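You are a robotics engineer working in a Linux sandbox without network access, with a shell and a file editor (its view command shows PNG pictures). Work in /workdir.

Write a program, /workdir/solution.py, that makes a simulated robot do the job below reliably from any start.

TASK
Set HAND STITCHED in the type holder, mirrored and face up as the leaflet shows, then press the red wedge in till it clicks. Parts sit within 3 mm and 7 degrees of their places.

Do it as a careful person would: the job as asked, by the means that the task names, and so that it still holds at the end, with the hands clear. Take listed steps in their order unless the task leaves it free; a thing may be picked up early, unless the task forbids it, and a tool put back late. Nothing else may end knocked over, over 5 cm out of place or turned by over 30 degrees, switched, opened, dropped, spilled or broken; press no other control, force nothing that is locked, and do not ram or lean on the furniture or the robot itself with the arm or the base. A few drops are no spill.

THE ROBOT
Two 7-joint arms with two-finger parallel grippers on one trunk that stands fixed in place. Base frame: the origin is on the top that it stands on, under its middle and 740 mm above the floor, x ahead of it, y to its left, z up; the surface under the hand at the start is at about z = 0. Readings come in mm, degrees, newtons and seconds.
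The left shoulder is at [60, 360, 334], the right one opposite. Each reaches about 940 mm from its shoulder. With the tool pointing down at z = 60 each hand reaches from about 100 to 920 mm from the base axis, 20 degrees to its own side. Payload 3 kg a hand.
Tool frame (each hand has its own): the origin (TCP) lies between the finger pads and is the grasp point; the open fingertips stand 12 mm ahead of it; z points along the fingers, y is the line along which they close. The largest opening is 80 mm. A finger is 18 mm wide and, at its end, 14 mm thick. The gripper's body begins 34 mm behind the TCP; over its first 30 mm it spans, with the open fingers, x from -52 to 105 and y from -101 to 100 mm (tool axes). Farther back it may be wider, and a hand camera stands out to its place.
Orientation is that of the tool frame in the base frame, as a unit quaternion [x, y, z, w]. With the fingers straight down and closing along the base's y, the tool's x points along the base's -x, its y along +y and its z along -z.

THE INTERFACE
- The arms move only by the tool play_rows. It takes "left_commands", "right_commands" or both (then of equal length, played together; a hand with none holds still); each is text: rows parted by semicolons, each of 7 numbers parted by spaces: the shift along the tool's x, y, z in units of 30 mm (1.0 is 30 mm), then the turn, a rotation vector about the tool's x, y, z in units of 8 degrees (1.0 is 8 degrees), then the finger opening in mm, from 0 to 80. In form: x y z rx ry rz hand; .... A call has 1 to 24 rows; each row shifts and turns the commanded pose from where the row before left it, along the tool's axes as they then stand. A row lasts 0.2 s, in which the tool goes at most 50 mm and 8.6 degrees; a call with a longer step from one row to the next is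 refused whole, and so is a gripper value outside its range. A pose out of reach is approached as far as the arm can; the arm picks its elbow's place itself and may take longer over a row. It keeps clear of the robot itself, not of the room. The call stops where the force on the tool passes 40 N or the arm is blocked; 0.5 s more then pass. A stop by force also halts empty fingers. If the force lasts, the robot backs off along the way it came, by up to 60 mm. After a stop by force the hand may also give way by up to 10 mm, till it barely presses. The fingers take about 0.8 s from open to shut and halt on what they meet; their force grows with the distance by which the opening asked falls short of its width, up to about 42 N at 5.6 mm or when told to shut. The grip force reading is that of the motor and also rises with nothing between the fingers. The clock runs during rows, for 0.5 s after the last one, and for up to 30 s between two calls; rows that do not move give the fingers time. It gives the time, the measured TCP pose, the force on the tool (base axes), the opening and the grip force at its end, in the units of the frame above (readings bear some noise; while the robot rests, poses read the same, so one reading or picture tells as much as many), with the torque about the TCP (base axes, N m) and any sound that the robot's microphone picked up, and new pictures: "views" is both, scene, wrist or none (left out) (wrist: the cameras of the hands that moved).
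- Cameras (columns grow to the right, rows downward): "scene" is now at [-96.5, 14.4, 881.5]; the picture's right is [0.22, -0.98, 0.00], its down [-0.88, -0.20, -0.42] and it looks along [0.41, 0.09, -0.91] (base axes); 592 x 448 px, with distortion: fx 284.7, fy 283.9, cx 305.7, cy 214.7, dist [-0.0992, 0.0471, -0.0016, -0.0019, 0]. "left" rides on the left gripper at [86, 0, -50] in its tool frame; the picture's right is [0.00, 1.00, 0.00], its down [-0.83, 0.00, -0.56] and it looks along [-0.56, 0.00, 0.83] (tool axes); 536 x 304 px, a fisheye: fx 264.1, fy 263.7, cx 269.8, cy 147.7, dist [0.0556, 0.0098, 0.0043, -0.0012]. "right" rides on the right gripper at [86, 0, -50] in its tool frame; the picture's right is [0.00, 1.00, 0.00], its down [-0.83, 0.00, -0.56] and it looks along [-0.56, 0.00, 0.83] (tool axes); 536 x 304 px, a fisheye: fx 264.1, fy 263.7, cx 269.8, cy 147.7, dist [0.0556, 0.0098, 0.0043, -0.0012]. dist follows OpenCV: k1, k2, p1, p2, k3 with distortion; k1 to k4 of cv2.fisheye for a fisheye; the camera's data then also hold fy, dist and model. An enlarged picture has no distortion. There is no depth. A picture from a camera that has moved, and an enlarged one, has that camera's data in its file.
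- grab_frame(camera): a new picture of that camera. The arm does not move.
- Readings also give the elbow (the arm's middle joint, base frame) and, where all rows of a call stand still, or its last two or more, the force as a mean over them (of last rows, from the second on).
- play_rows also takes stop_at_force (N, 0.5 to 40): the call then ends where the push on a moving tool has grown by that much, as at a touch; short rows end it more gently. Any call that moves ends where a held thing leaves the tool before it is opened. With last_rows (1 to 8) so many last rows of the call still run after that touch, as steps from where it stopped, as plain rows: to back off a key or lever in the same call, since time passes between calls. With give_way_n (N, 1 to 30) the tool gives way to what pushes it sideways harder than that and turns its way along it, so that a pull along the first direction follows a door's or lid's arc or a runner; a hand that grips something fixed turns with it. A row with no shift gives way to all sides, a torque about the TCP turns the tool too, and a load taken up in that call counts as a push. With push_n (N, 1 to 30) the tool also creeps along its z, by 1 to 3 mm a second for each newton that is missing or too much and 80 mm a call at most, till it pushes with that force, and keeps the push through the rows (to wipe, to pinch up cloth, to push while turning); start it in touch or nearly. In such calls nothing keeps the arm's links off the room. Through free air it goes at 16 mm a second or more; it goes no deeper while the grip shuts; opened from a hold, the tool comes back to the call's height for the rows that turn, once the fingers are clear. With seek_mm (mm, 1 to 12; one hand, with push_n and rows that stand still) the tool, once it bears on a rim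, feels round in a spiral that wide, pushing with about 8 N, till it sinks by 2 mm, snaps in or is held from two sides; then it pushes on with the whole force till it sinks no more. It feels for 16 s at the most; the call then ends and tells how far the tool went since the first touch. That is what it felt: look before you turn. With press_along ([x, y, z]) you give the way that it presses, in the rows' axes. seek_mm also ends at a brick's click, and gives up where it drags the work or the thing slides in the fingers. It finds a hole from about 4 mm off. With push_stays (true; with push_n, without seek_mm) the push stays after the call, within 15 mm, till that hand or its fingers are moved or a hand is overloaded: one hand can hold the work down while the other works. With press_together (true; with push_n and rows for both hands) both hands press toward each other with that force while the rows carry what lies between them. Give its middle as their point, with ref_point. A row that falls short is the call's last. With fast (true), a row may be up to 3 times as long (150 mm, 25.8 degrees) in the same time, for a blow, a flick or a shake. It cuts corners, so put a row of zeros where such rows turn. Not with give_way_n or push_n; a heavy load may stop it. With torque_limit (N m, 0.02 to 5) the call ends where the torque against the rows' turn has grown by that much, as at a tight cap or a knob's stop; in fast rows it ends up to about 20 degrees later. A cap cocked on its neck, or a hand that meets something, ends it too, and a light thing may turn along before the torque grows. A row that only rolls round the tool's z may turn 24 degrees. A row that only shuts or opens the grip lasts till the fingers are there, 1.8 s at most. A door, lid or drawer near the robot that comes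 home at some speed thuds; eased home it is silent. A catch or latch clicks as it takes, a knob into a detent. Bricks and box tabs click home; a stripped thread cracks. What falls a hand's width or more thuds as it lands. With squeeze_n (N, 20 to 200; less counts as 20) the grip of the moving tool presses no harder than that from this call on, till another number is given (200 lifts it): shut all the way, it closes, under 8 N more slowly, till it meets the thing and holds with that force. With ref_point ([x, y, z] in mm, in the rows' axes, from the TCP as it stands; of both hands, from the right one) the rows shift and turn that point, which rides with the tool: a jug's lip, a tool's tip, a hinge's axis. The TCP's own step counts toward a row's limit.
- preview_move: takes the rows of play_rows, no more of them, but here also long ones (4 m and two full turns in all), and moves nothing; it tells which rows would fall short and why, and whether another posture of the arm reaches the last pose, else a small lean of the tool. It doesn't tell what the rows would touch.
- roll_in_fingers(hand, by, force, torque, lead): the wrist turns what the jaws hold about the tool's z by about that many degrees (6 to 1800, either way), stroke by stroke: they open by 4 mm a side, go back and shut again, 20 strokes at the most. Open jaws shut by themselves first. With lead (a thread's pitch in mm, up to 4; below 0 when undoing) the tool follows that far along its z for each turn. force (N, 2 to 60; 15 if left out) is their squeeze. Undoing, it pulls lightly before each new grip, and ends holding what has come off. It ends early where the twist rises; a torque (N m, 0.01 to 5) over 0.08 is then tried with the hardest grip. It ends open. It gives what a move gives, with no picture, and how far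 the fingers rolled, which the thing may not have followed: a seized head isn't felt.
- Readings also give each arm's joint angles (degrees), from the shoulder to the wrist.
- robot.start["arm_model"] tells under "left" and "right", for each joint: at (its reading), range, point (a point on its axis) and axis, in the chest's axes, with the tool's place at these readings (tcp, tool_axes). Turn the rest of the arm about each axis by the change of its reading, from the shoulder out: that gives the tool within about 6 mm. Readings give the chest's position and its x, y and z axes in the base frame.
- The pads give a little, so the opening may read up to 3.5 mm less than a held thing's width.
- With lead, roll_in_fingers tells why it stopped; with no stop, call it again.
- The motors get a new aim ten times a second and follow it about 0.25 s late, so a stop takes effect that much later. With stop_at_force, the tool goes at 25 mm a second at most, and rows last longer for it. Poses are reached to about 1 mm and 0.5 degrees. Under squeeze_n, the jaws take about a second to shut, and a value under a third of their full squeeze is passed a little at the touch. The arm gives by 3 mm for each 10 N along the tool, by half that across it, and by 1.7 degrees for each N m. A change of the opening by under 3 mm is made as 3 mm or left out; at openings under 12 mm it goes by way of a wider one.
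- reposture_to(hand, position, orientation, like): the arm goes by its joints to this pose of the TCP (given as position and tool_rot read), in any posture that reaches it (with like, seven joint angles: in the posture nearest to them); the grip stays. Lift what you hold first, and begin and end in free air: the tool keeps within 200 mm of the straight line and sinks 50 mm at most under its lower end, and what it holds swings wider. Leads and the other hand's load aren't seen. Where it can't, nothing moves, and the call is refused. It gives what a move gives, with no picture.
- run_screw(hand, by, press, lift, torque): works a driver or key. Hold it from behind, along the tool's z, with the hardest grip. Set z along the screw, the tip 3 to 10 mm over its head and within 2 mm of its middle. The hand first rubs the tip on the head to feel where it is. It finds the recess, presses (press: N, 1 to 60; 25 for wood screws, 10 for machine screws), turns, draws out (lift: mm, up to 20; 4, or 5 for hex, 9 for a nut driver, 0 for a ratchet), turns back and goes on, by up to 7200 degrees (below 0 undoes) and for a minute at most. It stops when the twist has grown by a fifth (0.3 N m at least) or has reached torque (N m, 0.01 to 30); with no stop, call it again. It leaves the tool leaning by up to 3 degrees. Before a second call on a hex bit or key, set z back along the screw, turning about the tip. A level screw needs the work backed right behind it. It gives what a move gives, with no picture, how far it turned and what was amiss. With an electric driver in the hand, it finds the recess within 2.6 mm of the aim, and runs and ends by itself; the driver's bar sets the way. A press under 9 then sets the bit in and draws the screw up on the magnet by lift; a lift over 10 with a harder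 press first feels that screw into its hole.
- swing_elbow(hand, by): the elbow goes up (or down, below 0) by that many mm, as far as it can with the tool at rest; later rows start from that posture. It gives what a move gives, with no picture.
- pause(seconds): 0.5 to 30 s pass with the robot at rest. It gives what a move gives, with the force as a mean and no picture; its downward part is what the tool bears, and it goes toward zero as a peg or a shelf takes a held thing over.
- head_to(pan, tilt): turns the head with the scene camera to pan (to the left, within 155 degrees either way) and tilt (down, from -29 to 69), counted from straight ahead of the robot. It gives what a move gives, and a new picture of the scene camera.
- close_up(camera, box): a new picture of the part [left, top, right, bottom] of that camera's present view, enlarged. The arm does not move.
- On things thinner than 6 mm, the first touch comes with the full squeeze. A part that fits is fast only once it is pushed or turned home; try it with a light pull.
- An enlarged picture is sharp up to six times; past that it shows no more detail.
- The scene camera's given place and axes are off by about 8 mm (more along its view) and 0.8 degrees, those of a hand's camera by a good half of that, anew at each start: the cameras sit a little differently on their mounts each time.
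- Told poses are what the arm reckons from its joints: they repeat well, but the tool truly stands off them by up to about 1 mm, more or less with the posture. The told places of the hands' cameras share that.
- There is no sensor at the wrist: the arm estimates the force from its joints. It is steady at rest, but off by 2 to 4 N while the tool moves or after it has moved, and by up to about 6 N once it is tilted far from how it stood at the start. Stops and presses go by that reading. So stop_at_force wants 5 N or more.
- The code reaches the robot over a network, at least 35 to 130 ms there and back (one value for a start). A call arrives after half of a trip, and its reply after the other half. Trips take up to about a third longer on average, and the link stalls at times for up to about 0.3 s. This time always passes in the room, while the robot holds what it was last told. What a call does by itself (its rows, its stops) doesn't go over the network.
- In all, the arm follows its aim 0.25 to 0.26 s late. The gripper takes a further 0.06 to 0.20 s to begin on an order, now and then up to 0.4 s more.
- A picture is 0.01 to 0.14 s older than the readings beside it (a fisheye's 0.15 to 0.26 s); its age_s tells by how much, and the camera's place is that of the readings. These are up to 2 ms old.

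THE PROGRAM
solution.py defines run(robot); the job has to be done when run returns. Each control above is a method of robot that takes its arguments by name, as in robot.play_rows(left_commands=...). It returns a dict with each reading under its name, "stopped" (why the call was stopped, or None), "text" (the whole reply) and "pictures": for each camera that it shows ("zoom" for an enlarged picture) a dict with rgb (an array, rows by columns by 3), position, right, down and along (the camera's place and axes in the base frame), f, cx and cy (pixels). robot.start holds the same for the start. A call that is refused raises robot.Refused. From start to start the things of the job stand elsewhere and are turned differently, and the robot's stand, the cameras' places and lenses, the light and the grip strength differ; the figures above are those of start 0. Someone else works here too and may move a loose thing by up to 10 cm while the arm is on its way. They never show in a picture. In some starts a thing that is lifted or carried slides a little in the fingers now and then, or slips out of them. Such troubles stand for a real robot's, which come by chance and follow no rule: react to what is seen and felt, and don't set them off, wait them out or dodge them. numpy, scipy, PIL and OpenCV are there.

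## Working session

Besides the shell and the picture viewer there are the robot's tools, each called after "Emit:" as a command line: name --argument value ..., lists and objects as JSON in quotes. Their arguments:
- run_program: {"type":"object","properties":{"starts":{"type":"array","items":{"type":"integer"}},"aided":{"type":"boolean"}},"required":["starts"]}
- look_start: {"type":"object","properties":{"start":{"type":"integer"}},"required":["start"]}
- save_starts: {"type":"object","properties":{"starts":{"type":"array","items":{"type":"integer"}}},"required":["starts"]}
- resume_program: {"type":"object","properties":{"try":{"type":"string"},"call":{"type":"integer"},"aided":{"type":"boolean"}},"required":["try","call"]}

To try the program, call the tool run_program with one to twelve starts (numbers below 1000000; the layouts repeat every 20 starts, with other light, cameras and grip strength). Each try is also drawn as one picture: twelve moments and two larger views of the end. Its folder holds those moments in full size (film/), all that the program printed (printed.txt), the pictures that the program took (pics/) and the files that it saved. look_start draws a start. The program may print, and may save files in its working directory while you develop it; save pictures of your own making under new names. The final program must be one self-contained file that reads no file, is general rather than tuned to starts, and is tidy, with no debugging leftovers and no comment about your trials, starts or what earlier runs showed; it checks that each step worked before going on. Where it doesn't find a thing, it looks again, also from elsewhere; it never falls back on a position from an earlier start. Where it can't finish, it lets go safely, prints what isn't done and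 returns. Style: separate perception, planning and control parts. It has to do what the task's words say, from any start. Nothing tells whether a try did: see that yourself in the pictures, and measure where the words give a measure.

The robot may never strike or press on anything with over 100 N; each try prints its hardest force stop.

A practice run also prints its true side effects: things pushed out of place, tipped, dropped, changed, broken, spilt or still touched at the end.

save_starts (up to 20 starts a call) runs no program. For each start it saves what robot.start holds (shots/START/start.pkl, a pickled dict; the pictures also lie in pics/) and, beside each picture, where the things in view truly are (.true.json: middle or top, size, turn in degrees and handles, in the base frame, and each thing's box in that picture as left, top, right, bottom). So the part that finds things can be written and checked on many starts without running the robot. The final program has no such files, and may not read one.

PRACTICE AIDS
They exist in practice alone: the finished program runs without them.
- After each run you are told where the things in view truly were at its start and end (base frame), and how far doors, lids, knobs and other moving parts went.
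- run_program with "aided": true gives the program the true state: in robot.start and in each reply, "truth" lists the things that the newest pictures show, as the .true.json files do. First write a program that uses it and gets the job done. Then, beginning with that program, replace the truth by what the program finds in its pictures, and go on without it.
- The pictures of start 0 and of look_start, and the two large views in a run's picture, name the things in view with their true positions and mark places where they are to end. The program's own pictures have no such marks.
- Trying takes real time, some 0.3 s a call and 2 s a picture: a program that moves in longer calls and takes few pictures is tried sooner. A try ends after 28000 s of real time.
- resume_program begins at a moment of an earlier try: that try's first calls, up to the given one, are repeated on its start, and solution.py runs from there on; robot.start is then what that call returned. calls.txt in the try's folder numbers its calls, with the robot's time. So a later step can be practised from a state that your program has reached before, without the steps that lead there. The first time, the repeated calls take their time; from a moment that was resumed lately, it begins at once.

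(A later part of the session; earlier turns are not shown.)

```bash
cd /workdir && cat src/20_edges.py src/22_fingers.py src/24_holder.py
```

```text
# ======================================================================================
# Perception: fitting the edges of a model to a picture
# ======================================================================================


def hidden(eye, points, boxes):
    """Which points lie behind one of the boxes, each given as (pose, low corner, high corner)."""
    result = np.zeros(np.shape(points)[:-1], bool)
    for frame, low, high in boxes:
        into = inverse(frame)
        origin = apply(into, eye)
        rays = apply(into, points) - origin + 1e-9
        near, far = (np.asarray(low) - origin) / rays, (np.asarray(high) - origin) / rays
        enter, leave = np.minimum(near, far).max(-1), np.maximum(near, far).min(-1)
        result |= (enter < leave) & (enter < 0.995) & (leave > 0)
    return result


def finger_boxes(tool, opening, margin=0.0):
    """The two fingers, each as its pad's end and its wider root."""
    boxes, inner = [], opening / 2
    for side in (tool, tool @ turn(z=180)):
        boxes.append((side, (-9 - margin, inner - margin, -9 - margin), (9 + margin, inner + 14 + margin, 12 + margin)))
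        boxes.append((side, (-11 - margin, inner + 5, -20), (11 + margin, inner + 23 + margin, -7)))
        boxes.append((side, (-11 - margin, inner + 5, -40), (11 + margin, inner + 28 + margin, -20)))
    return boxes


def in_sight(view, points, boxes=()):
    own = [*finger_boxes(view.tool, view.opening, 0.8), (view.tool, (-40, -110, -100), (24, 110, -30))]
    return view.shows(points) & ~hidden(view.camera[:3, 3], points, [*own, *boxes])


def sample(image, pixels):
    flat = np.asarray(pixels, np.float32).reshape(len(pixels), -1, 2)
    values = cv2.remap(image, flat[..., 0], flat[..., 1], cv2.INTER_LINEAR, borderMode=cv2.BORDER_REPLICATE)
    return values.reshape(*np.shape(pixels)[:-1], *image.shape[2:])


def edge_support(view, points, directions, offsets, blur):
    """How much picture edge lies under the model's edges, for each offset of the whole model."""
    tangents = unit(view.project(points + 0.1 * directions) - view.project(points))
    doubled = np.stack([tangents[:, 0] ** 2 - tangents[:, 1] ** 2, 2 * tangents[:, 0] * tangents[:, 1]], 1)
    grain = cv2.GaussianBlur(view.grain, (0, 0), blur * view.scale(points.mean(0)))
    return (sample(grain, view.project(points + offsets[:, None])) * doubled).sum((1, 2))


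def nearest_edges(view, points, directions, reach):
    """Searches across each projected model edge, within reach (mm), for an edge in the picture.

    Returns the places found, the normals, the pixels per mm, and weights from 0 (no edge) to 1.
    """
    pixels = view.project(points)
    tangents = unit(view.project(points + 0.1 * directions) - pixels)
    normals = tangents[:, ::-1] * [1, -1]
    scale = view.scale(points)
    span = max(2.5, reach * np.median(scale))
    steps = np.arange(-np.ceil(span) - 2, np.ceil(span) + 2.1, 0.5)
    grid = (pixels[:, None, None] + steps[:, None, None] * normals[:, None, None]
            + np.linspace(-2.5, 2.5, 5)[:, None] * tangents[:, None, None])
    profiles = sample(view.tones, grid).mean(2)
    slopes = np.linalg.norm(ndimage.gaussian_filter1d(profiles, 1.6, axis=1, order=1, mode="nearest"), axis=2) * 2
    is_peak = (slopes >= np.roll(slopes, 1, 1)) & (slopes > np.roll(slopes, -1, 1)) & (np.abs(steps) <= span)
    merit = is_peak * np.sqrt(slopes) * np.exp(-(steps / span) ** 2)
    best, index = np.clip(merit.argmax(1), 1, len(steps) - 2), np.arange(len(points))
    before, peak, after = (slopes[index, best + offset] for offset in (-1, 0, 1))
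    offsets = steps[best] + 0.25 * (before - after) / np.minimum(before - 2 * peak + after, -1e-9)
    weights = (merit.max(1) > 0) * np.clip(peak / 0.012 - 0.4, 0, 1)
    return pixels + np.where(weights > 0, offsets, 0)[:, None] * normals, normals, scale, weights


def fit_edges(sightings, arrange, spread, reaches):
    """Finds the numbers that bring model edges onto picture edges.

    sightings: (view, model points, model directions) each. arrange(numbers) gives the model's pose
    and the camera's pose for each. spread: how far each number is expected to lie from zero.
    Returns the numbers and, for each sighting, how well each of its points is matched (0 to 1).
    """
    numbers = np.zeros(len(spread))
    for reach in reaches:
        found = []
        for (view, points, directions), (model, camera) in zip(sightings, arrange(numbers)):
            seen = view.camera @ inverse(camera) @ model
            found.append(nearest_edges(view, apply(seen, points), directions @ seen[:3, :3].T, reach))

        def misses(values):
            return [((view.project(apply(model, points), camera) - pixels) * normals).sum(1)
                    for (view, points, _), (model, camera), (pixels, normals, _, _)
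                    in zip(sightings, arrange(values), found)]

        scale, weights = (np.concatenate([part[item] for part in found]) for item in (2, 3))
        tolerance = np.maximum(0.6, 0.3 * reach * scale)
        for _ in range(3):
            miss = np.concatenate(misses(numbers))
            slope = np.array([(np.concatenate(misses(numbers + step)) - miss) / 1e-3
                              for step in 1e-3 * np.eye(len(numbers))]).T
            trust = weights / (tolerance**2 + miss**2)
            normal = slope.T @ (slope * trust[:, None]) + np.diag(1.0 / np.square(spread))
            numbers = numbers - np.linalg.solve(normal, slope.T @ (trust * miss) + numbers / np.square(spread))
    return numbers, [weights * np.exp(-(miss / np.maximum(1.2, 0.3 * scale)) ** 2)
                     for miss, (_, _, scale, weights) in zip(misses(numbers), found)]


# Edges of a finger in the tool's frame, with y counted from the pad's face.
FINGER_EDGES = np.array([
    [[7.44, 9.45, 9.60], [7.63, 9.33, -4.83]], [[8.15, 8.81, -4.60], [8.00, -0.54, -4.42]],
    [[8.87, 7.96, -4.66], [-8.80, 7.98, -4.64]], [[7.02, 12.02, 11.53], [5.73, 1.05, 12.31]],
    [[7.38, 14.33, 9.10], [7.51, 14.33, -4.85]], [[7.60, 15.70, -4.70], [8.42, 19.85, -12.20]],
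    [[-10.46, 8.20, -4.90], [-10.76, 10.38, -8.71]], [[-9.05, -0.56, -4.57], [-9.28, 5.99, -4.63]],
])
FINGER_BOXES = ([85, 184, 205, 304], [335, 184, 455, 304])


def fit_mount(views):
    """Where the camera truly sits on the hand, from a close-up of each open finger, or None."""
    outward = FINGER_EDGES + [0.0, 40.0, 0.0]
    models = [along_segments(outward * [1, side, 1], 1.2, 0.8) for side in (-1, 1)]
    offsets = grid(np.arange(-13.5, 14, 1.5), np.arange(-13.5, 14, 1.5), np.arange(-28, 29, 2.0)).reshape(-1, 3)
    offsets = offsets @ CAMERA_AXES.T
    views = [view.placed(np.eye(4), NOMINAL_MOUNT) for view in views]
    support = sum(edge_support(view, *model, -offsets, 0.6) for view, model in zip(views, models))
    rough = shift(*offsets[support.argmax()]) @ NOMINAL_MOUNT
    sightings = []
    for view, (points, directions) in zip(views, models):
        view = view.placed(np.eye(4), rough)
        shown = view.shows(points)
        sightings.append((view, points[shown], directions[shown]))
    step, matches = fit_edges(sightings, lambda step: [(np.eye(4), nudged(rough, step))] * 2,
                              (5, 5, 5, 0.4, 0.4, 0.4), (1.5, 1.0, 0.5, 0.4))
    return nudged(rough, step) if min(match.sum() for match in matches) > 25 else None


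# ======================================================================================
# Perception: the table, the trays and the holder
# ======================================================================================

CELL = 3.0
TABLE = grid(np.arange(90.0, 661.0, CELL), np.arange(-560.0, 701.0, CELL), [0.0])[:, :, 0]


def table_hues(views, level):
    """The hues over the table in each view, counted from the view's median; nan where hidden."""
    points, layers = TABLE + UP * level, []
    for view in views:
        hues, shown = sample(view.hues, view.project(points)), in_sight(view, points)
        layers.append(np.where(shown[..., None], hues - np.median(hues[shown], axis=0), np.nan))
    return np.array(layers)


def blend(layers, unseen):
    counts = np.isfinite(layers).sum(0)
    return np.where(counts > 0, np.nansum(layers, 0) / np.maximum(counts, 1), unseen).astype(np.float32)


def contrast(values, inside, outside):
    weights = inside / inside.sum() - outside / outside.sum()
    return cv2.filter2D(values, -1, weights.astype(np.float32), borderType=cv2.BORDER_REPLICATE)


def turned_cells(yaw):
    steps = np.arange(-52, 53) * CELL
    return np.moveaxis(apply(turn(z=-yaw), grid(steps, steps, [0.0])[:, :, 0]), -1, 0)[:2]


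def spot_trays(views):
    """The poses of up to two trays: wooden squares that are paler than the table on all four sides."""
    hues = table_hues(views, TRAY_RIM)
    wooden = np.clip((0.32 - (hues[..., 1] - hues[..., 0])) / 0.12, 0, 1)
    pale = blend(np.clip(0.3 * hues[..., 2] - hues[..., 0], -0.2, 0.3) * wooden - 0.06 * (1 - wooden), 0.0)
    yaws, scores = np.arange(0, 90, 2.5), []
    for yaw in yaws:
        x, y = turned_cells(yaw)
        sides = []
        for out, along in ((x, y), (-x, y), (y, x), (-y, x)):
            band = (np.abs(along) < TRAY_HALF - 5) & (np.abs(out - TRAY_HALF) < 14)
            sides.append(contrast(pale, band & (out < TRAY_HALF), band & (out > TRAY_HALF)))
        scores.append(0.7 * np.min(sides, 0) + 0.3 * np.mean(sides, 0))
    scores, trays = np.array(scores), []
    while len(trays) < 2 and scores.max() > 0.05:
        yaw, *cell = np.unravel_index(scores.argmax(), scores.shape)
        trays.append(shift(*TABLE[tuple(cell)]) @ turn(z=yaws[yaw]))
        scores[:, np.linalg.norm(TABLE - trays[-1][:3, 3], axis=2) < 1.9 * TRAY_HALF] = 0
    return trays


def spot_holder(views):
    """The rough pose of the holder: a blue-grey bar with wood on all sides and a red mark, or None."""
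    hues = table_hues(views, PLATE[2])
    blue = blend(np.clip((hues[..., 1] - hues[..., 0]) / 0.5 - 0.4, 0, 1), 0.3)
    best, holder = 0.35, None
    for yaw in range(0, 180, 3):
        x, y = np.abs(turned_cells(yaw))
        plate = (x < PLATE[0]) & (y < PLATE[1])
        score = contrast(blue, plate & ((y > 12) | (x > 110)), (x < PLATE[0] + 24) & (y < PLATE[1] + 24) & ~plate)
        if score.max() > best:
            best, holder = score.max(), shift(*TABLE.reshape(-1, 3)[score.argmax()]) @ turn(z=yaw)
    if holder is None:
        return None
    redness = mark_redness(views, holder)
    return None if abs(redness) < 0.15 else holder @ turn(z=180 * (redness < 0))


def within(frame, points, half_x, half_y):
    local = np.abs(apply(inverse(frame), points))
    return (local[..., 0] < half_x) & (local[..., 1] < half_y)


def clutter_heights(views, holder, trays):
    """A guess at the height of whatever else covers the table, cell by cell.

    Yellow things are limp and low. Pale things beside the work are baskets of cloth; the pale
    thing beyond it is the leaflet, which leans back.
    """
    work = within(holder, TABLE, PLATE[0] + 12, PLATE[1] + 12)
    for tray in trays:
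        work |= within(tray, TABLE, TRAY_HALF + 6, TRAY_HALF + 6)

    def patches(strength):
        mask = (blend(np.clip(strength, 0, 1), 0.0) > 0.85) & ~work
        mask = cv2.morphologyEx(mask.astype(np.uint8), cv2.MORPH_CLOSE, np.ones((3, 3)))
        labels, count = ndimage.label(cv2.morphologyEx(mask, cv2.MORPH_OPEN, np.ones((9, 9))))
        return [labels == label for label in range(1, count + 1) if np.sum(labels == label) > 200]

    low, high = table_hues(views, 0.0), table_hues(views, BASKET_RIM)
    layers = [np.zeros(work.shape), *(50.0 * patch for patch in patches(low[..., 1] / -0.25))]
    for patch in patches((high[..., 1] - high[..., 0]) / 0.25 * (TABLE[..., 0] < 440.0)):
        if np.median(TABLE[patch][:, 0]) < 400.0:
            inward = CELL * ndimage.distance_transform_edt(patch)
            layers.append(patch * (BASKET_RIM + np.clip(0.5 * inward - 15.0, 0.0, 35.0)))
    for patch in patches((low[..., 1] - low[..., 0]) / 0.27):
        if np.median(TABLE[patch][:, 0]) >= 450.0:
            behind = ndimage.binary_opening(np.maximum.accumulate(patch), np.ones((1, 25)))
            layers.append(np.minimum(LEAFLET_SLOPE * CELL * np.cumsum(behind, axis=0), 280.0))
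    return np.max(layers, axis=0).astype(np.float32)


def holder_edges(eye):
    """Points and directions on the holder's edges that show from the eye, in the holder's frame."""
    plate, outside, inside = (rectangle(*size) for size in (PLATE, RIM_OUTSIDE, RIM_INSIDE))
    segments = [*loop(plate), *loop(outside), *loop(inside), *loop(apply(MARK, rectangle(8.0, 5.0, 16.4)))]
    segments += [*loop(plate * [1, 1, 0])]
    parts = [along_segments([ends], 4.0 if np.ptp(np.array(ends)[:, 0]) > 30 else 1.5, 1.0) for ends in segments]
    points, directions = (np.vstack(part) for part in zip(*parts))
    solids = [(np.eye(4), (-x + 0.1, -y + 0.1, 0.1), (x - 0.1, y - 0.1, z - 0.1)) for x, y, z in (PLATE, RIM_OUTSIDE)]
    shown = ~hidden(eye, points, solids)
    return points[shown], directions[shown]


def fit_holder(views, guess, search, boxes=()):
    """The holder's pose near a guess, from its edges, and the share of them that was found."""
    models = []
    for view in views:
        points, directions = holder_edges(apply(inverse(guess), view.camera[:3, 3]))
        shown = in_sight(view, apply(guess, points), boxes)
        if shown.sum() > 20:
            models.append((view, points[shown], directions[shown]))
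    if not models:
        return guess, 0.0
    middle = shift(np.vstack([points for _, points, _ in models])[:, 0].mean())
    steps = np.arange(-search, search + 0.1, 1.0)
    offsets = grid(steps, steps, [0.0]).reshape(-1, 3) @ guess[:3, :3].T
    best = (-np.inf, guess)
    for yaw in np.arange(-0.4 * search, 0.41 * search, 0.6):
        frame = guess @ middle @ turn(z=yaw) @ inverse(middle)
        support = sum(edge_support(view, apply(frame, points), directions @ frame[:3, :3].T, offsets, 0.5)
                      for view, points, directions in models)
        best = max(best, (support.max(), shift(*offsets[support.argmax()]) @ frame), key=lambda pair: pair[0])

    def moved(step):
        return best[1] @ shift(step[0], step[1]) @ turn(z=step[2])

    step, matches = fit_edges(models, lambda step: [(moved(step), view.camera) for view, _, _ in models],
                              (3.0, 3.0, 1.0), (1.5, 1.0, 0.8))
    return moved(step), float(np.concatenate(matches).mean())


def mark_redness(views, holder):
    """How much redder the mark's place is than the like place at the other end."""
    patch = apply(MARK, grid(np.arange(-6, 7, 2), np.arange(-4, 2, 1.5), [16.4]).reshape(-1, 3))
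    ends = np.array([apply(holder, patch), apply(holder @ turn(z=180), patch)])
    red = []
    for view in views:
        red.append(np.where(in_sight(view, ends), sample(view.hues, view.project(ends))[..., 0], np.nan))
    red = np.moveaxis(red, 1, 0).reshape(2, -1)
    levels = [np.nanpercentile(end, 75) if np.isfinite(end).any() else 0.2 for end in red]
    return levels[0] - levels[1]
```

```bash
cd /workdir && cat src/28_pieces.py src/30_checks.py src/38_bench.py
```

```text
# ======================================================================================
# Perception: the pieces
# ======================================================================================

PIXEL = 0.5  # mm per pixel of a piece's close map
GLYPH_YAWS = np.arange(0.0, 360.0, 7.5)
LYING = (turn(y=90), turn(y=90) @ turn(z=90))
FACE_DOWN = turn(x=180)


def square_map(reach, pixel):
    steps = np.arange(-reach, reach + pixel / 2, pixel)
    return grid(steps, steps, [0.0])[:, :, 0]


def metal_maps(view, points):
    """How much each point looks like brass, steel and red paint; nan where it is hidden."""
    hues = sample(view.hues, view.project(points))
    shown = in_sight(view, points)
    red, blue = hues[..., 0], hues[..., 1]
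    wooden = shown & (red - blue > 0.2)
    ground_red, ground_blue = np.median(hues[wooden], axis=0)[:2] if wooden.sum() > 50 else (0.25, -0.3)
    warmth = (red - blue) / (ground_red - ground_blue)
    maps = {
        "brass": np.clip((ground_blue - blue - 0.12) / 0.15, 0, 1) * (red < 0.75),
        "steel": np.clip((0.72 - warmth) / 0.3, 0, 1),
        "red": np.clip((red + blue - 0.25) / 0.3, 0, 1) * (red > 0.45),
    }
    return {metal: np.where(shown, values, np.nan).astype(np.float32) for metal, values in maps.items()}


@lru_cache(maxsize=None)
def glyph_bank():
    """Each mirrored letter at each yaw, as a zero-mean unit pattern, and the mask of its type's face."""
    patterns, masks = [], []
    for letter, strokes in STROKES.items():
        canvas = np.zeros((241, 241), np.float32)
        cv2.polylines(canvas, [np.int32(np.multiply(line, [-10, 10]) + 120) for line in strokes], False, 1.0, 23)
        canvas[:60] = canvas[181:] = 0
        canvas = cv2.GaussianBlur(canvas, (0, 0), 5)
        for yaw in GLYPH_YAWS:
            local = apply(turn(z=-yaw), square_map(10.0, PIXEL))[..., :2]
            mask = (np.abs(local) < SHAPES[letter].half[:2] - 0.4).all(-1).ravel()
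            values = sample(canvas, local * 10 + 120).ravel()
            patterns.append(unit(mask * (values - values[mask].mean())))
            masks.append(mask)
    return np.float32(patterns), np.float32(masks)


def read_face(view, face, reach):
    """The letter that shows best in a plane near its origin: (correlation, letter, its frame)."""
    patterns, masks = glyph_bank()
    points = apply(face, square_map(10.0 + reach, PIXEL))
    shades = cv2.GaussianBlur(sample(view.tones, view.project(points))[..., 1], (0, 0), 0.6)
    windows = np.lib.stride_tricks.sliding_window_view(shades - shades.mean(), (41, 41)).reshape(-1, 41 * 41)
    spread = windows**2 @ masks.T - (windows @ masks.T) ** 2 / masks.sum(1)
    scores = windows @ patterns.T / np.sqrt(spread + 0.2)
    spot, pattern = np.unravel_index(scores.argmax(), scores.shape)
    letter, yaw = divmod(pattern, len(GLYPH_YAWS))
    frame = face @ shift(*square_map(reach, PIXEL).reshape(-1, 3)[spot]) @ turn(z=GLYPH_YAWS[yaw])
    return float(scores.max()), list(STROKES)[letter], frame


def silhouette(piece, eye, middle, reach, pixel):
    """The part of a level map that the piece's own colour covers; steel sides only mirror the ground."""
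    parts = [apply(piece.pose, part) for part in piece.shape.parts]
    if piece.shape.metal == "steel":
        parts = [parts[0][parts[0][:, 2] > parts[0][:, 2].max() - 1.7]]
    mask = np.zeros((round(2 * reach / pixel) + 1,) * 2, np.uint8)
    for part in parts:
        flat = eye + (part - eye) * (middle[2] - eye[2]) / (part[:, 2:] - eye[2])
        corners = np.int32(((flat - middle)[:, 1::-1] + reach) / pixel * 16)
        cv2.fillConvexPoly(mask, cv2.convexHull(corners), 1, shift=4)
    return mask.astype(np.float32)


def by_outline(view, metal, middle, level):
    """For each way in which a piece of that metal can rest, the pose whose outline suits best."""
    kinds = {"brass": (UNREAD, "I"), "steel": (SPACER,), "red": (WEDGE,)}[metal]
    colour = metal_maps(view, middle + square_map(38.0, PIXEL))[metal]
    if metal == "brass":
        colour = np.maximum(colour, ndimage.grey_closing(np.nan_to_num(colour), size=(9, 9)))
    colour = np.nan_to_num(colour - 0.5)
    found = []
    for kind in kinds:
        for rest in (np.eye(4), *LYING[:1 if kind == WEDGE else 2], FACE_DOWN):
            options = []
            for yaw in range(0, 360 if kind == WEDGE and rest is LYING[0] else 180, 10):
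                piece = Piece(kind, shift(*middle) @ turn(z=yaw) @ rest).resting(level)
                mask = silhouette(piece, view.camera[:3, 3], middle, 28.0, PIXEL)
                gain = cv2.matchTemplate(colour, mask, cv2.TM_CCORR)
                step = square_map(10.0, PIXEL).reshape(-1, 3)[gain.argmax()]
                step *= (view.camera[2, 3] - piece.place[2]) / (view.camera[2, 3] - middle[2])
                options.append((gain.max() * PIXEL**2, Piece(kind, shift(*step) @ piece.pose, gain.max() / mask.sum())))
            found.append(max(options, key=lambda option: option[0]))
    return found


def shown_edges(view, piece, boxes):
    points, directions, normals = piece.shape.edges
    toward = unit(apply(inverse(piece.pose), view.camera[:3, 3]) - points)
    shown = ((normals * toward[:, None]).sum(2) > 0.05).any(1) & in_sight(view, apply(piece.pose, points), boxes)
    height, radius = piece.shape.knob
    if height:
        knob = (piece.pose @ shift(z=piece.shape.half[2]), (-radius, -radius, 0), (radius, radius, height))
        shown &= ~hidden(view.camera[:3, 3], apply(piece.pose, points), [knob])
    return points[shown], directions[shown]


def fit_resting(view, piece, boxes=()):
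    """The piece, moved on its level to where its edges are seen, with the share of them found."""
    points, directions = shown_edges(view, piece, boxes)
    if len(points) < 25:
        return Piece(piece.kind, piece.pose, 0.0)

    def moved(step):
        return piece.moved(shift(step[0], step[1]) @ turn(z=step[2])).pose

    step, (matches,) = fit_edges([(view, points, directions)], lambda step: [(moved(step), view.camera)],
                                 (1.5, 1.5, 6.0), (1.6, 1.0, 0.6))
    return Piece(piece.kind, moved(step), float(matches.mean()))


def identify(view, metal, middle, level, boxes):
    """The piece that a patch of that metal's colour belongs to, or None."""
    eye = view.camera[:3, 3]
    outlines = by_outline(view, metal, middle, level)
    top = max(gain for gain, _ in outlines)
    if top < 35.0:
        return None
    if metal == "brass":
        stand = max((option for option in outlines if option[1].upright), key=lambda option: option[0])[1]
        rise = stand.shape.half[2] + RELIEF
        score, letter, face = read_face(view, shift(*stand.place + UP * rise), 6.0)
        if score > 0.66:
            return fit_resting(view, Piece(letter, face @ shift(z=-rise)), boxes)
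    fits = []
    for gain, piece in outlines:
        if gain > 0.75 * top and piece.match > 0.25 and not (metal == "brass" and piece.upright):
            for end in (0, 180) if abs(piece.pose[2, 2]) < 0.5 and metal != "red" else (0,):
                fit = fit_resting(view, piece.moved(turn(z=end)), boxes)
                fits.append((fit.match + 1.5 * gain / top + 0.04 * fit.upright, fit))
    best = max(fits, key=lambda option: option[0])[1] if fits else None
    return best if best and best.match > 0.3 else None


def find_pieces(view, around, reach, level_at):
    """The pieces that a view shows within reach of a point; level_at is None where none can be."""
    middle = np.array([*around[:2], 14.0])
    points = middle + square_map(reach + 30.0, 1.0)
    pieces, covered = [], np.zeros(points.shape[:2], np.float32)
    for metal, colour in sorted(metal_maps(view, points).items()):
        colour = np.nan_to_num(colour)
        labels, _ = ndimage.label(ndimage.binary_opening(colour > 0.5, iterations=2))
        colour[ndimage.binary_dilation((np.bincount(labels.ravel()) > 2600)[labels] & (labels > 0), iterations=6)] = 0
        tried = np.zeros(colour.shape, bool)
        for _ in range(40):
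            strength = cv2.GaussianBlur(colour * (1 - covered), (0, 0), 4.0) * ~tried
            strength[np.linalg.norm(points - middle, axis=2) > reach * 1.42] = 0
            if strength.max() < 0.3:
                break
            spot = points.reshape(-1, 3)[strength.argmax()]
            tried |= np.linalg.norm(points - spot, axis=2) < 10.0
            level = level_at(spot)
            piece = None if level is None else identify(view, metal, spot, level, [other.box for other in pieces])
            whole = piece and in_sight(view, piece.corners).all()
            if whole and all(np.linalg.norm(piece.place - other.place) > 8.0 for other in pieces):
                pieces.append(piece)
                mask = silhouette(piece, view.camera[:3, 3], middle, reach + 30.0, 1.0)
                covered = np.maximum(covered, cv2.dilate(mask, np.ones((5, 5))))
    return pieces


# ======================================================================================
# Perception: checking a piece where it is expected
# ======================================================================================


def find_again(view, piece, boxes):
    """A loose piece as a close view shows it, in the like pose nearest to the expected; or None."""
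    middle = view.on_level(view.project(piece.place), piece.foot + 10.0)
    found = identify(view, piece.shape.metal, middle, piece.foot, boxes)
    if found is None or found.kind != piece.kind:
        return None
    count = 1 if abs(piece.pose[2, 2]) < 0.5 else SYMMETRY.get(piece.kind, 2)
    turned = [found.moved(turn(z=angle)) for angle in range(0, 360, 360 // count)]
    found = min(turned, key=lambda other: np.linalg.norm(difference(piece.pose, other.pose)[3:]))
    return found if np.linalg.norm(difference(piece.pose, found.pose)[3:]) < 25.0 else None


def fit_held(view, held, play):
    """The piece between the fingers, in the tool's frame; it may have slid by about play (mm)."""
    view = view.placed(np.eye(4), view.mount)
    points, directions = shown_edges(view, held, ())
    if len(points) < 25:
        return Piece(held.kind, held.pose, 0.0)
    steps = np.arange(-2 * play, 2 * play + 0.1, 0.5)
    offsets = grid(steps, [0.0], steps).reshape(-1, 3)
    options = []
    for pitch in np.arange(-6 * play, 6 * play + 0.1, 3.0):
        frame = held.moved(turn(y=pitch)).pose
        support = edge_support(view, apply(frame, points), directions @ frame[:3, :3].T, offsets, 0.25)
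        support -= 0.3 * (offsets**2).sum(1) / play**2 + 0.03 * (pitch / play) ** 2
        options.append((support.max(), shift(*offsets[support.argmax()]) @ frame))
    rough = Piece(held.kind, max(options, key=lambda option: option[0])[1])
    points, directions = shown_edges(view, rough, ())

    def moved(step):
        return rough.moved(shift(*step[:3]) @ turn(y=step[3])).pose

    step, (matches,) = fit_edges([(view, points, directions)], lambda step: [(moved(step), view.camera)],
                                 (0.5, 0.3, 0.5, 2.0), (0.9, 0.5))
    return Piece(held.kind, moved(step), float(matches.mean()))


def find_set(view, holder, index, count):
    """The piece at that place of the line in the holder's frame, or None; count pieces are set."""
    piece = line_piece(index).carried_by(holder)
    boxes = [line_piece(other).carried_by(holder).box for other in range(count) if other != index]
    if piece.shape.metal == "brass":
        rise = piece.shape.half[2] + RELIEF
        score, letter, face = read_face(view, piece.pose @ shift(z=rise), 5.0)
        offset = difference(piece.pose @ shift(z=rise), face)
        if score < 0.55 or letter != piece.kind or abs(offset[1]) > 2.0 or abs(wrap(2 * offset[5])) > 24.0:
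            return None
        return Piece(piece.kind, line_piece(index).pose @ shift(offset[0]), score)
    points, directions = shown_edges(view, piece, boxes)
    above = apply(piece.pose, points)[:, 2] > RIM_OUTSIDE[2]
    steps = np.arange(-4.0, 6.1, 0.25)
    support = edge_support(view, apply(piece.pose, points[above]), directions[above] @ piece.pose[:3, :3].T,
                           np.outer(steps, holder[:3, 0]), 0.3)
    return Piece(piece.kind, line_piece(index).pose @ shift(steps[support.argmax()]), support.max() / above.sum())


# ======================================================================================
# Planning: what is known, and what the arms can reach
# ======================================================================================


@dataclass
class Bench:
    """What is known to be on the table. The first count pieces of the line are set."""

    holder: np.ndarray
    trays: list
    clutter: np.ndarray
    loose: list = field(default_factory=list)
    count: int = 0

    @property
    def row(self):
        return [line_piece(index).carried_by(self.holder) for index in range(self.count)]

    def level_at(self, point):
        """The height of what a piece would rest on there, or None on clutter."""
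        if within(self.holder, point, *PLATE[:2]):
            return PLATE[2]
        if any(within(tray, point, TRAY_HALF, TRAY_HALF) for tray in self.trays):
            return TRAY_FLOOR
        cell = np.clip(np.round((point - TABLE[0, 0])[:2] / CELL).astype(int), 0, np.array(self.clutter.shape) - 1)
        return None if self.clutter[tuple(cell)] > 0 else 0.0

    def note(self, pieces):
        """Adds pieces that were seen; where one is known already, the clearer sighting stays."""
        for piece in pieces:
            if within(self.holder, piece.place, *SLOT[:2]) and any(
                    np.linalg.norm(piece.place - other.place) < 8.0 for other in self.row):
                continue
            same = [other for other in self.loose if np.linalg.norm((piece.place - other.place)[:2]) < 9.0]
            if all(piece.match > other.match for other in same):
                self.loose = [other for other in self.loose if other not in same] + [piece]

    def candidates(self, kind):
        """The loose pieces of that kind, or else those that may turn out to be."""
        known = [piece for piece in self.loose if piece.kind == kind]
        unread = [piece for piece in self.loose if piece.shape.metal == "brass" and not piece.upright]
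        return known or (unread if SHAPES[kind].metal == "brass" else [])

    def missing(self):
        """How many of the pieces still to be set have not been seen."""
        unread = sum(piece.kind == UNREAD for piece in self.loose)
        lack = Counter(LINE[self.count:]) - Counter(piece.kind for piece in self.loose)
        letters = sum(number for kind, number in lack.items() if kind in STROKES)
        return lack[SPACER] + lack[WEDGE] + max(0, letters - unread)


def box_surface(low, high, spacing):
    axes = [np.linspace(first, last, int(np.ceil((last - first) / spacing)) + 1) for first, last in zip(low, high)]
    points = grid(*axes).reshape(-1, 3)
    return points[((points == low) | (points == high)).any(1)]


# The gripper's body, its rear box, the camera and the wrist, in the tool's frame.
HAND_BOXES = (
    ((-22, -104, -56), (22, 104, -33)), ((-34, -104, -105), (34, 104, -56)), ((-56, -55, -88), (-22, 55, -46)),
    ((66, -24, -64), (97, 24, -47)), ((30, -24, -105), (112, 24, -63)), ((-48, -48, -250), (48, 48, -105)),
)


@lru_cache(maxsize=None)
def hand_points(opening):
    """Points all over the hand, in the tool's frame."""
    fingers = [apply(frame, box_surface(low, high, 4.0 if high[2] > 0 else 7.0))
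               for frame, low, high in finger_boxes(np.eye(4), opening)]
    return np.vstack(fingers + [box_surface(low, high, 11.0 if high[2] > -100 else 30.0) for low, high in HAND_BOXES])


class Terrain:
    """Height maps of the table in 1 mm cells: of the work itself, and of the roughly known rest."""

    CORNER, SIZE = np.array([-30.0, -620.0]), (780, 1400)
    ROOM = ((20.0, -515.0), (690.0, 760.0))  # the hands keep within this

    def __init__(self, bench, bases, without=None):
        heights = np.zeros(self.SIZE, np.float32)
        solids = [apply(tray, rectangle(half, half, top)) for tray in bench.trays
                  for half, top in ((TRAY_HALF + 1, TRAY_RIM), (TRAY_HALF - 6, TRAY_FLOOR))]
        solids += [apply(bench.holder, rectangle(*part)) for part in (PLATE, RIM_OUTSIDE)]
        solids += [piece.corners for piece in bench.row + bench.loose if piece is not without]
        for corners in solids:
            outline = cv2.convexHull(np.int32((corners[:, :2] - self.CORNER)[:, ::-1] * 16))
            cv2.fillConvexPoly(heights, outline, float(corners[:, 2].max()), shift=4)
        self.near, self.wide = self.grown(heights, 1), self.grown(heights, 4)
        rough = np.full(self.SIZE, 900.0, np.float32)
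        low, high = self.cells(np.array(self.ROOM)).T
        rough[low[0]:high[0], low[1]:high[1]] = 0.0
        clutter = np.kron(self.grown(bench.clutter, 2), np.ones((int(CELL),) * 2, np.float32))
        x, y = self.cells(TABLE[0, 0] - CELL / 2)
        part = rough[x:x + clutter.shape[0], y:y + clutter.shape[1]]
        np.maximum(part, clutter, out=part)
        for base in bases:
            cv2.circle(rough, self.cells(base)[::-1].tolist(), 97, 480.0, -1)
        self.rough = np.where(rough > 0, rough, -100.0)

    @staticmethod
    def grown(heights, cells):
        return cv2.dilate(heights, cv2.getStructuringElement(cv2.MORPH_ELLIPSE, (2 * cells + 1,) * 2))

    def cells(self, points):
        cells = np.clip(np.round(points[..., :2] - self.CORNER).astype(int), 0, np.array(self.SIZE) - 1)
        return np.moveaxis(cells, -1, 0)

    def clearances(self, tools, points):
        """For each tool pose, how high the points stay over the three maps: near, wide and rough."""
        tools = np.array(tools)
        placed = points @ tools[:, :3, :3].transpose(0, 2, 1) + tools[:, None, :3, 3]
        cells = tuple(self.cells(placed))
        return [(placed[..., 2] - heights[cells]).min(1) for heights in (self.near, self.wide, self.rough)]
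```

```bash
cd /workdir && cat src/40_arm.py src/45_planner.py
```

```text
class ArmModel:
    """Forward and inverse kinematics of one arm, for many poses at a time."""

    REST = np.array([0.0, 15.0, 0.0, 110.0, 0.0, 60.0, -45.0])
    STIFFNESS = np.array([0.1, 0.3, 1.5, 0.3, 0.6, 0.3, 0.1]) / 90.0**2
    SEEDS = ((0, 20, 0, 120, 0), (-50, -20, 70, 160, 50), (50, -20, -70, 160, -50))

    def __init__(self, start, hand):
        model = start["arm_model"][hand]
        chest = pose(start["chest position"], np.array(start["chest axes"]).T)
        self.at = np.array(model["at"])
        self.limits = np.array(model["range"])
        self.points = apply(chest, model["point"])
        self.axes = unit(np.array(model["axis"]) @ chest[:3, :3].T)
        tool_axes = Rotation.from_matrix(np.array(model["tool_axes"]).T).as_matrix()
        self.tool = chest @ pose(model["tcp"], tool_axes)
        self.shoulder = self.points[0]
        self.sense = np.sign(self.axes[0, 2])

    def forward(self, joints):
        """The tool poses, and each joint's point and axis."""
        frames = np.tile(np.eye(4), (len(joints), 1, 1))
        points, axes = [], []
        for point, axis, angles in zip(self.points, self.axes, (joints - self.at).T):
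            points.append(frames[:, :3, :3] @ point + frames[:, :3, 3])
            axes.append(frames[:, :3, :3] @ axis)
            link = np.tile(np.eye(4), (len(joints), 1, 1))
            link[:, :3, :3] = Rotation.from_rotvec(np.outer(angles, axis), degrees=True).as_matrix()
            link[:, :3, 3] = point - link[:, :3, :3] @ point
            frames = frames @ link
        return frames @ self.tool, np.stack(points, 1), np.stack(axes, 1)

    def strain(self, joints):
        """How awkward each posture is, and the gradient of that."""
        low = 6.0 * np.exp((self.limits[:, 0] - joints) / 7.0)
        high = 6.0 * np.exp((joints - self.limits[:, 1]) / 7.0)
        stretch = np.zeros_like(joints)
        stretch[:, 3] = np.exp((42.0 - joints[:, 3]) / 7.0)
        bend = joints - self.REST
        value = (low + high + stretch + self.STIFFNESS * bend**2).sum(1)
        return value, (high - low - stretch) / 7.0 + 2.0 * self.STIFFNESS * bend

    def refine(self, joints, targets, rounds=45):
        for index in range(rounds):
            tools, points, axes = self.forward(joints)
            spin = Rotation.from_matrix(targets[:, :3, :3] @ tools[:, :3, :3].transpose(0, 2, 1))
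            error = np.hstack([(targets - tools)[:, :3, 3] / 300.0, spin.as_rotvec()])
            swing = np.cross(axes, tools[:, None, :3, 3] - points) / 300.0
            jacobian = np.concatenate([swing, axes], 2).transpose(0, 2, 1)
            gram = jacobian @ jacobian.transpose(0, 2, 1) + 1e-3 * np.eye(6)
            ease = -np.clip(2.5 * self.strain(joints)[1], -0.1, 0.1) * (index < rounds - 10)
            rest = error - (jacobian @ ease[..., None])[..., 0]
            step = ease + (jacobian.transpose(0, 2, 1) @ np.linalg.solve(gram, rest[..., None]))[..., 0]
            step /= np.maximum(1.0, np.abs(step).max(1, keepdims=True) / 0.3)
            joints = np.clip(joints + np.degrees(step), *self.limits.T)
        return joints, np.linalg.norm(error, axis=1) < 0.004

    def solve(self, targets):
        """The easiest posture for each pose and its strain, which is infinite out of reach."""
        targets = np.array(targets)
        away = targets[:, :2, 3] - self.shoulder[:2]
        bearing = np.degrees(np.arctan2(away[:, 1], away[:, 0]))
        yaws = np.array([heading(target) for target in targets])
        roll = wrap(self.sense * (bearing - yaws), self.limits[6].mean())
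        seeds = []
        for seed in self.SEEDS:
            joints = np.tile([*seed, 40.0, 0.0], (len(targets), 1))
            joints[:, 0] += self.sense * bearing
            joints[:, 6] = roll
            seeds.append(joints)
        joints, reached = self.refine(np.vstack(seeds), np.tile(targets, (len(seeds), 1, 1)))
        strain = np.where(reached, self.strain(joints)[0], np.inf).reshape(len(seeds), -1)
        best, index = strain.argmin(0), np.arange(len(targets))
        return joints.reshape(len(seeds), -1, 7)[best, index], strain[best, index]

    def lowest_joint(self, joints):
        """How high the lowest of the elbow and wrist joints is."""
        return self.forward(np.atleast_2d(joints))[1][:, 2:6, 2].min(1)

    def sweep(self, here, roll, path, step):
        """Poses in steps from here through the path; the tool yaws the way that its roll allows."""
        poses = []
        for goal in path:
            bearings = [np.arctan2(*(end[:2, 3] - self.shoulder[:2])[::-1]) for end in (here, goal)]
            swept = np.degrees(bearings[1] - bearings[0])
            yaw = wrap(heading(goal) - heading(here))
            if abs(yaw) + abs(swept) > 20.0:
                yaw = wrap(yaw, swept - self.sense * (self.limits[6].mean() - roll))
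            roll += self.sense * (swept - yaw)
            tilt = difference(turn(z=yaw) @ here, goal)[3:]
            travel = goal[:3, 3] - here[:3, 3]
            count = int(np.ceil(max(np.linalg.norm(travel) / step, np.hypot(yaw, np.linalg.norm(tilt)) / 8.0) - 1e-6))
            for part in np.arange(1, count + 1) / max(count, 1):
                poses.append(pose(here[:3, 3] + travel * part, (turn(z=yaw * part) @ here @ turn(*tilt * part))[:3, :3]))
            here = goal
        return poses


# ======================================================================================
# Planning: views, grips and routes
# ======================================================================================

GRIP_HEIGHT = 23.0  # of the TCP over the foot of a standing piece, which keeps the fingers over the rim
PAD_DEPTH = 7.0  # how far ahead of the TCP the pads hold it
FINGER_ROOM = 9.0  # the fingers open by this much more than a piece's width
HOVER = 48.0  # the height over a grip from which the hand looks at it
TUMBLES = ((45.0, -35.0), (-30.0, 50.0))  # the leans at which a piece is taken up and put down


def looking_at(point, yaw, lean, distance):
    """The tool pose whose camera has that point in its middle."""
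    tool = tool_pose((0, 0, 0), yaw, lean)
    return shift(*(point - apply(tool @ NOMINAL_MOUNT, [0, 0, distance]))) @ tool


def width_in(held):
    return float(np.ptp(held.corners[:, 1]))


def in_fingers(tool, piece):
    """The piece in the tool's frame, once the pads have squared and centred it."""
    held = piece.seen_from(tool)
    axis = held.pose[:3, np.abs(held.pose[1, :3]).argmax()]
    spin = Rotation.align_vectors([[0.0, np.sign(axis[1]), 0.0]], [axis])[0].as_matrix()
    pads = shift(z=PAD_DEPTH)
    held = held.carried_by(pads @ pose(axes=spin) @ inverse(pads))
    return held.moved(shift(y=-held.place[1]))


def opening_for(tool, piece):
    return round(width_in(in_fingers(tool, piece)) + FINGER_ROOM)


def level_yaws(piece):
    """The tool's four yaws at which the fingers close square on a resting piece."""
    axis = piece.pose[:3, np.abs(piece.pose[2, :3]).argmin()]
    return np.degrees(np.arctan2(axis[1], axis[0])) + np.arange(0.0, 360.0, 90.0)


@dataclass
class Carry:
    """One piece taken up at one tool pose and put down at another; sets: into the line."""

    cost: float
    hand: str
    piece: Piece
    pick: np.ndarray
    put: np.ndarray
    sets: bool = False

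    @property
    def outcome(self):
        return in_fingers(self.pick, self.piece).carried_by(self.put)


def cost_of(carry):
    return carry.cost


class Planner:
    """Chooses hands and poses. A cost under about 1 is easy; an infinite one is impossible."""

    def __init__(self, arms):
        self.arms = arms
        self.bench = None
        self.failures = []  # (hand, tool pose) at which something went wrong

    def terrain(self, without=None):
        return Terrain(self.bench, [arm.shoulder for arm in self.arms.values()], without)

    def costs(self, hand, tools, opening, terrain):
        """The cost of each pose: the arm's strain and how near the hand comes to other things."""
        near, wide, rough = terrain.clearances(tools, hand_points(opening))
        costs = np.where((near > 1.0) & (rough > -3.0), (wide < 1.5) + np.exp((3.0 - rough.clip(-3.0)) / 3.0), np.inf)
        free = np.flatnonzero(np.isfinite(costs))
        if len(free):
            joints, strain = self.arms[hand].solve([tools[index] for index in free])
            costs[free] += strain + np.exp((150.0 - self.arms[hand].lowest_joint(joints)) / 15.0)
        for name, failed in self.failures:
            if name == hand:
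                costs += [2.0 * (np.abs(difference(failed, tool)) < 20.0).all() for tool in tools]
        return np.where(costs < 8.0, costs, np.inf)

    def view(self, point, distance, busy):
        """The hand and the tool pose for a steep look at a point, or None."""
        leans = [(yaw, lean) for lean in (30.0, 15.0) for yaw in range(0, 360, 15)]
        tools = [looking_at(point, yaw, lean, distance) for yaw, lean in leans]
        terrain, options = self.terrain(), []
        for hand in HANDS:
            costs = self.costs(hand, tools, 80, terrain) + [0.02 * (30.0 - lean) for _, lean in leans]
            options.append((costs.min() + 0.4 * (hand != busy), hand, tools[costs.argmin()]))
        cost, hand, tool = min(options, key=lambda option: option[0])
        return (hand, tool) if np.isfinite(cost) else None

    def settings(self, piece):
        """The ways to carry a standing piece straight into its place in the line.

        The fingers are wider than the piece, so they take it off its middle, clear of its neighbour.
        """
        goal = line_piece(self.bench.count).carried_by(self.bench.holder)
        aside = 9.7 - piece.shape.half[0] if self.bench.count else 0.0
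        grips = [tool_pose((aside, 0, GRIP_HEIGHT - piece.shape.half[2]), yaw) for yaw in (0.0, 180.0)]
        pairs = [(twin @ grip, goal.pose @ grip) for twin in piece.twins() for grip in grips]
        opening, terrain = round(piece.shape.size[1] + FINGER_ROOM), self.terrain(piece)
        options = []
        for hand in HANDS:
            picks = self.costs(hand, [pick for pick, _ in pairs], opening, terrain)
            puts = self.costs(hand, [shift(5.0 * goal.pose[0, 0], 5.0 * goal.pose[1, 0], 1.0) @ put
                                     for _, put in pairs], opening, terrain)
            options += [Carry(cost, hand, piece, *pair, True) for cost, pair in zip(picks + puts, pairs)]
        return options

    def free_spots(self, piece, terrain):
        """Points with room round them, as near to the piece as that allows, and a cost for each."""
        spots = grid(np.arange(230.0, 421.0, 20.0), np.arange(-300.0, 401.0, 20.0), [0.0]).reshape(-1, 3)
        cells = tuple(terrain.cells(spots))
        spots[:, 2] = terrain.near[cells]
        taken = (terrain.near > TRAY_FLOOR) | (terrain.rough > 0)
        room = cv2.distanceTransform(np.uint8(~taken), cv2.DIST_L2, 5)[cells]
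        costs = np.where(room > 25.0, np.clip(1 - room / 60.0, 0, 1) + np.linalg.norm(spots - piece.place, axis=1) / 600, np.inf)
        chosen = []
        while len(chosen) < 12 and np.isfinite(costs.min()):
            chosen.append((costs.min(), spots[costs.argmin()]))
            costs[np.linalg.norm(spots - chosen[-1][1], axis=1) < 35.0] = np.inf
        return chosen

    def put_downs(self, piece, grips):
        """The ways to take a piece up and put it down elsewhere; a grip is (cost, tool pose, later lean)."""
        terrain, options = self.terrain(piece), []
        spots = self.free_spots(piece, terrain)
        for hand in HANDS:
            usable = []
            for opening in {opening_for(pick, piece) for _, pick, _ in grips}:
                alike = [grip for grip in grips if opening_for(grip[1], piece) == opening]
                costs = self.costs(hand, [pick for _, pick, _ in alike], opening, terrain)
                usable += [(cost + grip[0], *grip[1:], opening) for cost, grip in zip(costs, alike) if cost < np.inf]
            for cost, pick, lean, opening in sorted(usable, key=lambda grip: grip[0])[:2] if spots else ():
                held, puts, extra = in_fingers(pick, piece), [], []
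                for yaw in range(-180, 180, 30):
                    tool = tool_pose((0, 0, 0), heading(pick) + yaw, lean)
                    there = held.carried_by(tool)
                    puts += [shift(*spot - [*there.place[:2], there.foot]) @ tool for _, spot in spots]
                    extra += [cost + spot_cost + abs(yaw) / 900.0 for spot_cost, _ in spots]
                costs = self.costs(hand, puts, opening, terrain) + extra
                options += [Carry(total, hand, piece, pick, put) for total, put in zip(costs, puts)]
        return options

    def tumbles(self, piece):
        """The ways to turn a piece by about a right angle, toward standing, between two leans of the hand."""
        grips, top = [], piece.corners[:, 2].max()
        for yaw in level_yaws(piece):
            ahead = turn(z=yaw)[:3, 0]
            for lean, later in TUMBLES:
                down = -np.sign(lean) * ahead
                if down @ piece.pose[:3, 2] < -0.5 or piece.pose[2, 2] < -0.5:
                    end = ((piece.corners - piece.place) @ down).max()
                    point = piece.place + down * (end - min(22.0, 2 * end + 6.0))
                    grips.append((0.0, tool_pose((*point[:2], max(piece.foot + 17.5, top - 2.0)), yaw, lean), later))
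        return self.put_downs(piece, grips)

    def transfers(self, piece):
        """The ways to move a piece to a free spot as it stands or lies; in a tight spot the hand is tilted."""
        pads = (*piece.place[:2], piece.foot + np.clip(np.ptp(piece.corners[:, 2]) - PAD_DEPTH, 7.5, 16.0))
        grips = []
        for yaw, lean, roll, aside in product(level_yaws(piece), (0, 25), range(-18, 19, 6), (0, -5, 5)):
            tool = tool_pose(pads, yaw, lean) @ turn(x=roll) @ shift(aside, 0, -PAD_DEPTH)
            grips.append((lean / 40 + (roll / 15) ** 2 + abs(aside) / 10, tool, lean))
        return self.put_downs(piece, grips)

    def advances(self, piece):
        options = self.settings(piece) if piece.upright else self.tumbles(piece)
        return sorted((carry for carry in options if np.isfinite(carry.cost)), key=cost_of)

    def detour(self, piece):
        """The best transfer after which the piece can be advanced, or None."""
        options = []
        for carry in sorted(self.transfers(piece), key=cost_of)[:40:4]:
            if np.isfinite(carry.cost) and len(options) < 3:
                before = piece.pose
                piece.pose = carry.outcome.pose
                options += [replace(carry, cost=carry.cost + then.cost + 1.0) for then in self.advances(piece)[:1]]
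                piece.pose = before
        return min(options, key=cost_of, default=None)

    def ways(self, pieces):
        options = [carry for piece in pieces for carry in self.advances(piece)[:4]]
        if min(map(cost_of, options), default=np.inf) > 3.0:
            options += filter(None, map(self.detour, pieces))
        return options

    def clearings(self, pieces):
        """The ways to move a neighbour off that hinders one of the pieces. Spare types are left alone."""
        options, loose = [], self.bench.loose
        for other in loose:
            near = [piece for piece in pieces if 0 < np.linalg.norm(piece.place - other.place) < 60.0]
            move = near and other.kind in LINE and min(self.transfers(other), key=cost_of, default=None)
            if move and np.isfinite(move.cost):
                self.bench.loose = [piece for piece in loose if piece is not other]
                options += [replace(move, cost=move.cost + then.cost + 1.0) for then in self.ways(near)]
                self.bench.loose = loose
        return options

    def next_carry(self, busy):
        """The best step toward setting the next piece of the line, or None."""
        pieces = self.bench.candidates(LINE[self.bench.count])
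        options = self.ways(pieces)
        if min(map(cost_of, options), default=np.inf) > 6.0:
            options += self.clearings(pieces)
        return min(options, key=lambda carry: carry.cost + 0.3 * (carry.hand != busy), default=None)

    def route(self, hand, start, roll, goal, opening, held=None):
        """Poses that lead to the goal over everything, as low as that can be done."""
        terrain, points = self.terrain(), hand_points(opening)
        if held:
            points = np.vstack([points, apply(held.pose, box_surface(*held.box[1:], 4.0))])
        _, wide, rough = terrain.clearances([start, goal], points)
        margins = min(6.0, wide.min()), min(10.0, rough.min())
        alike = np.linalg.norm(difference(start, goal)[3:]) < 40.0
        options = []
        for height in (0.0, 90.0, 120.0, 160.0, 220.0, 300.0):
            first, last = (at_height(end, max(end[2, 3], height)) for end in (start, goal))
            ways = [[] if alike else [upright(first), upright(last)]]
            for side in (0.5, 0.2, 0.8):
                y, z = (first + side * (last - first))[1:3, 3]
                near, far = (pose((320.0, y, z), end[:3, :3]) for end in (start, goal))
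                ways.append([near, upright(near), upright(far), far])
            for way in ways:
                path = [first, *way, last, goal]
                _, wide, rough = terrain.clearances(self.arms[hand].sweep(start, roll, path, 15.0) + [goal], points)
                lack = max(margins[0] - wide.min(), margins[1] - rough.min())
                if lack < 0.5:
                    return path
                options.append((lack + height / 100.0, path))
        return min(options, key=lambda option: option[0])[1]
```

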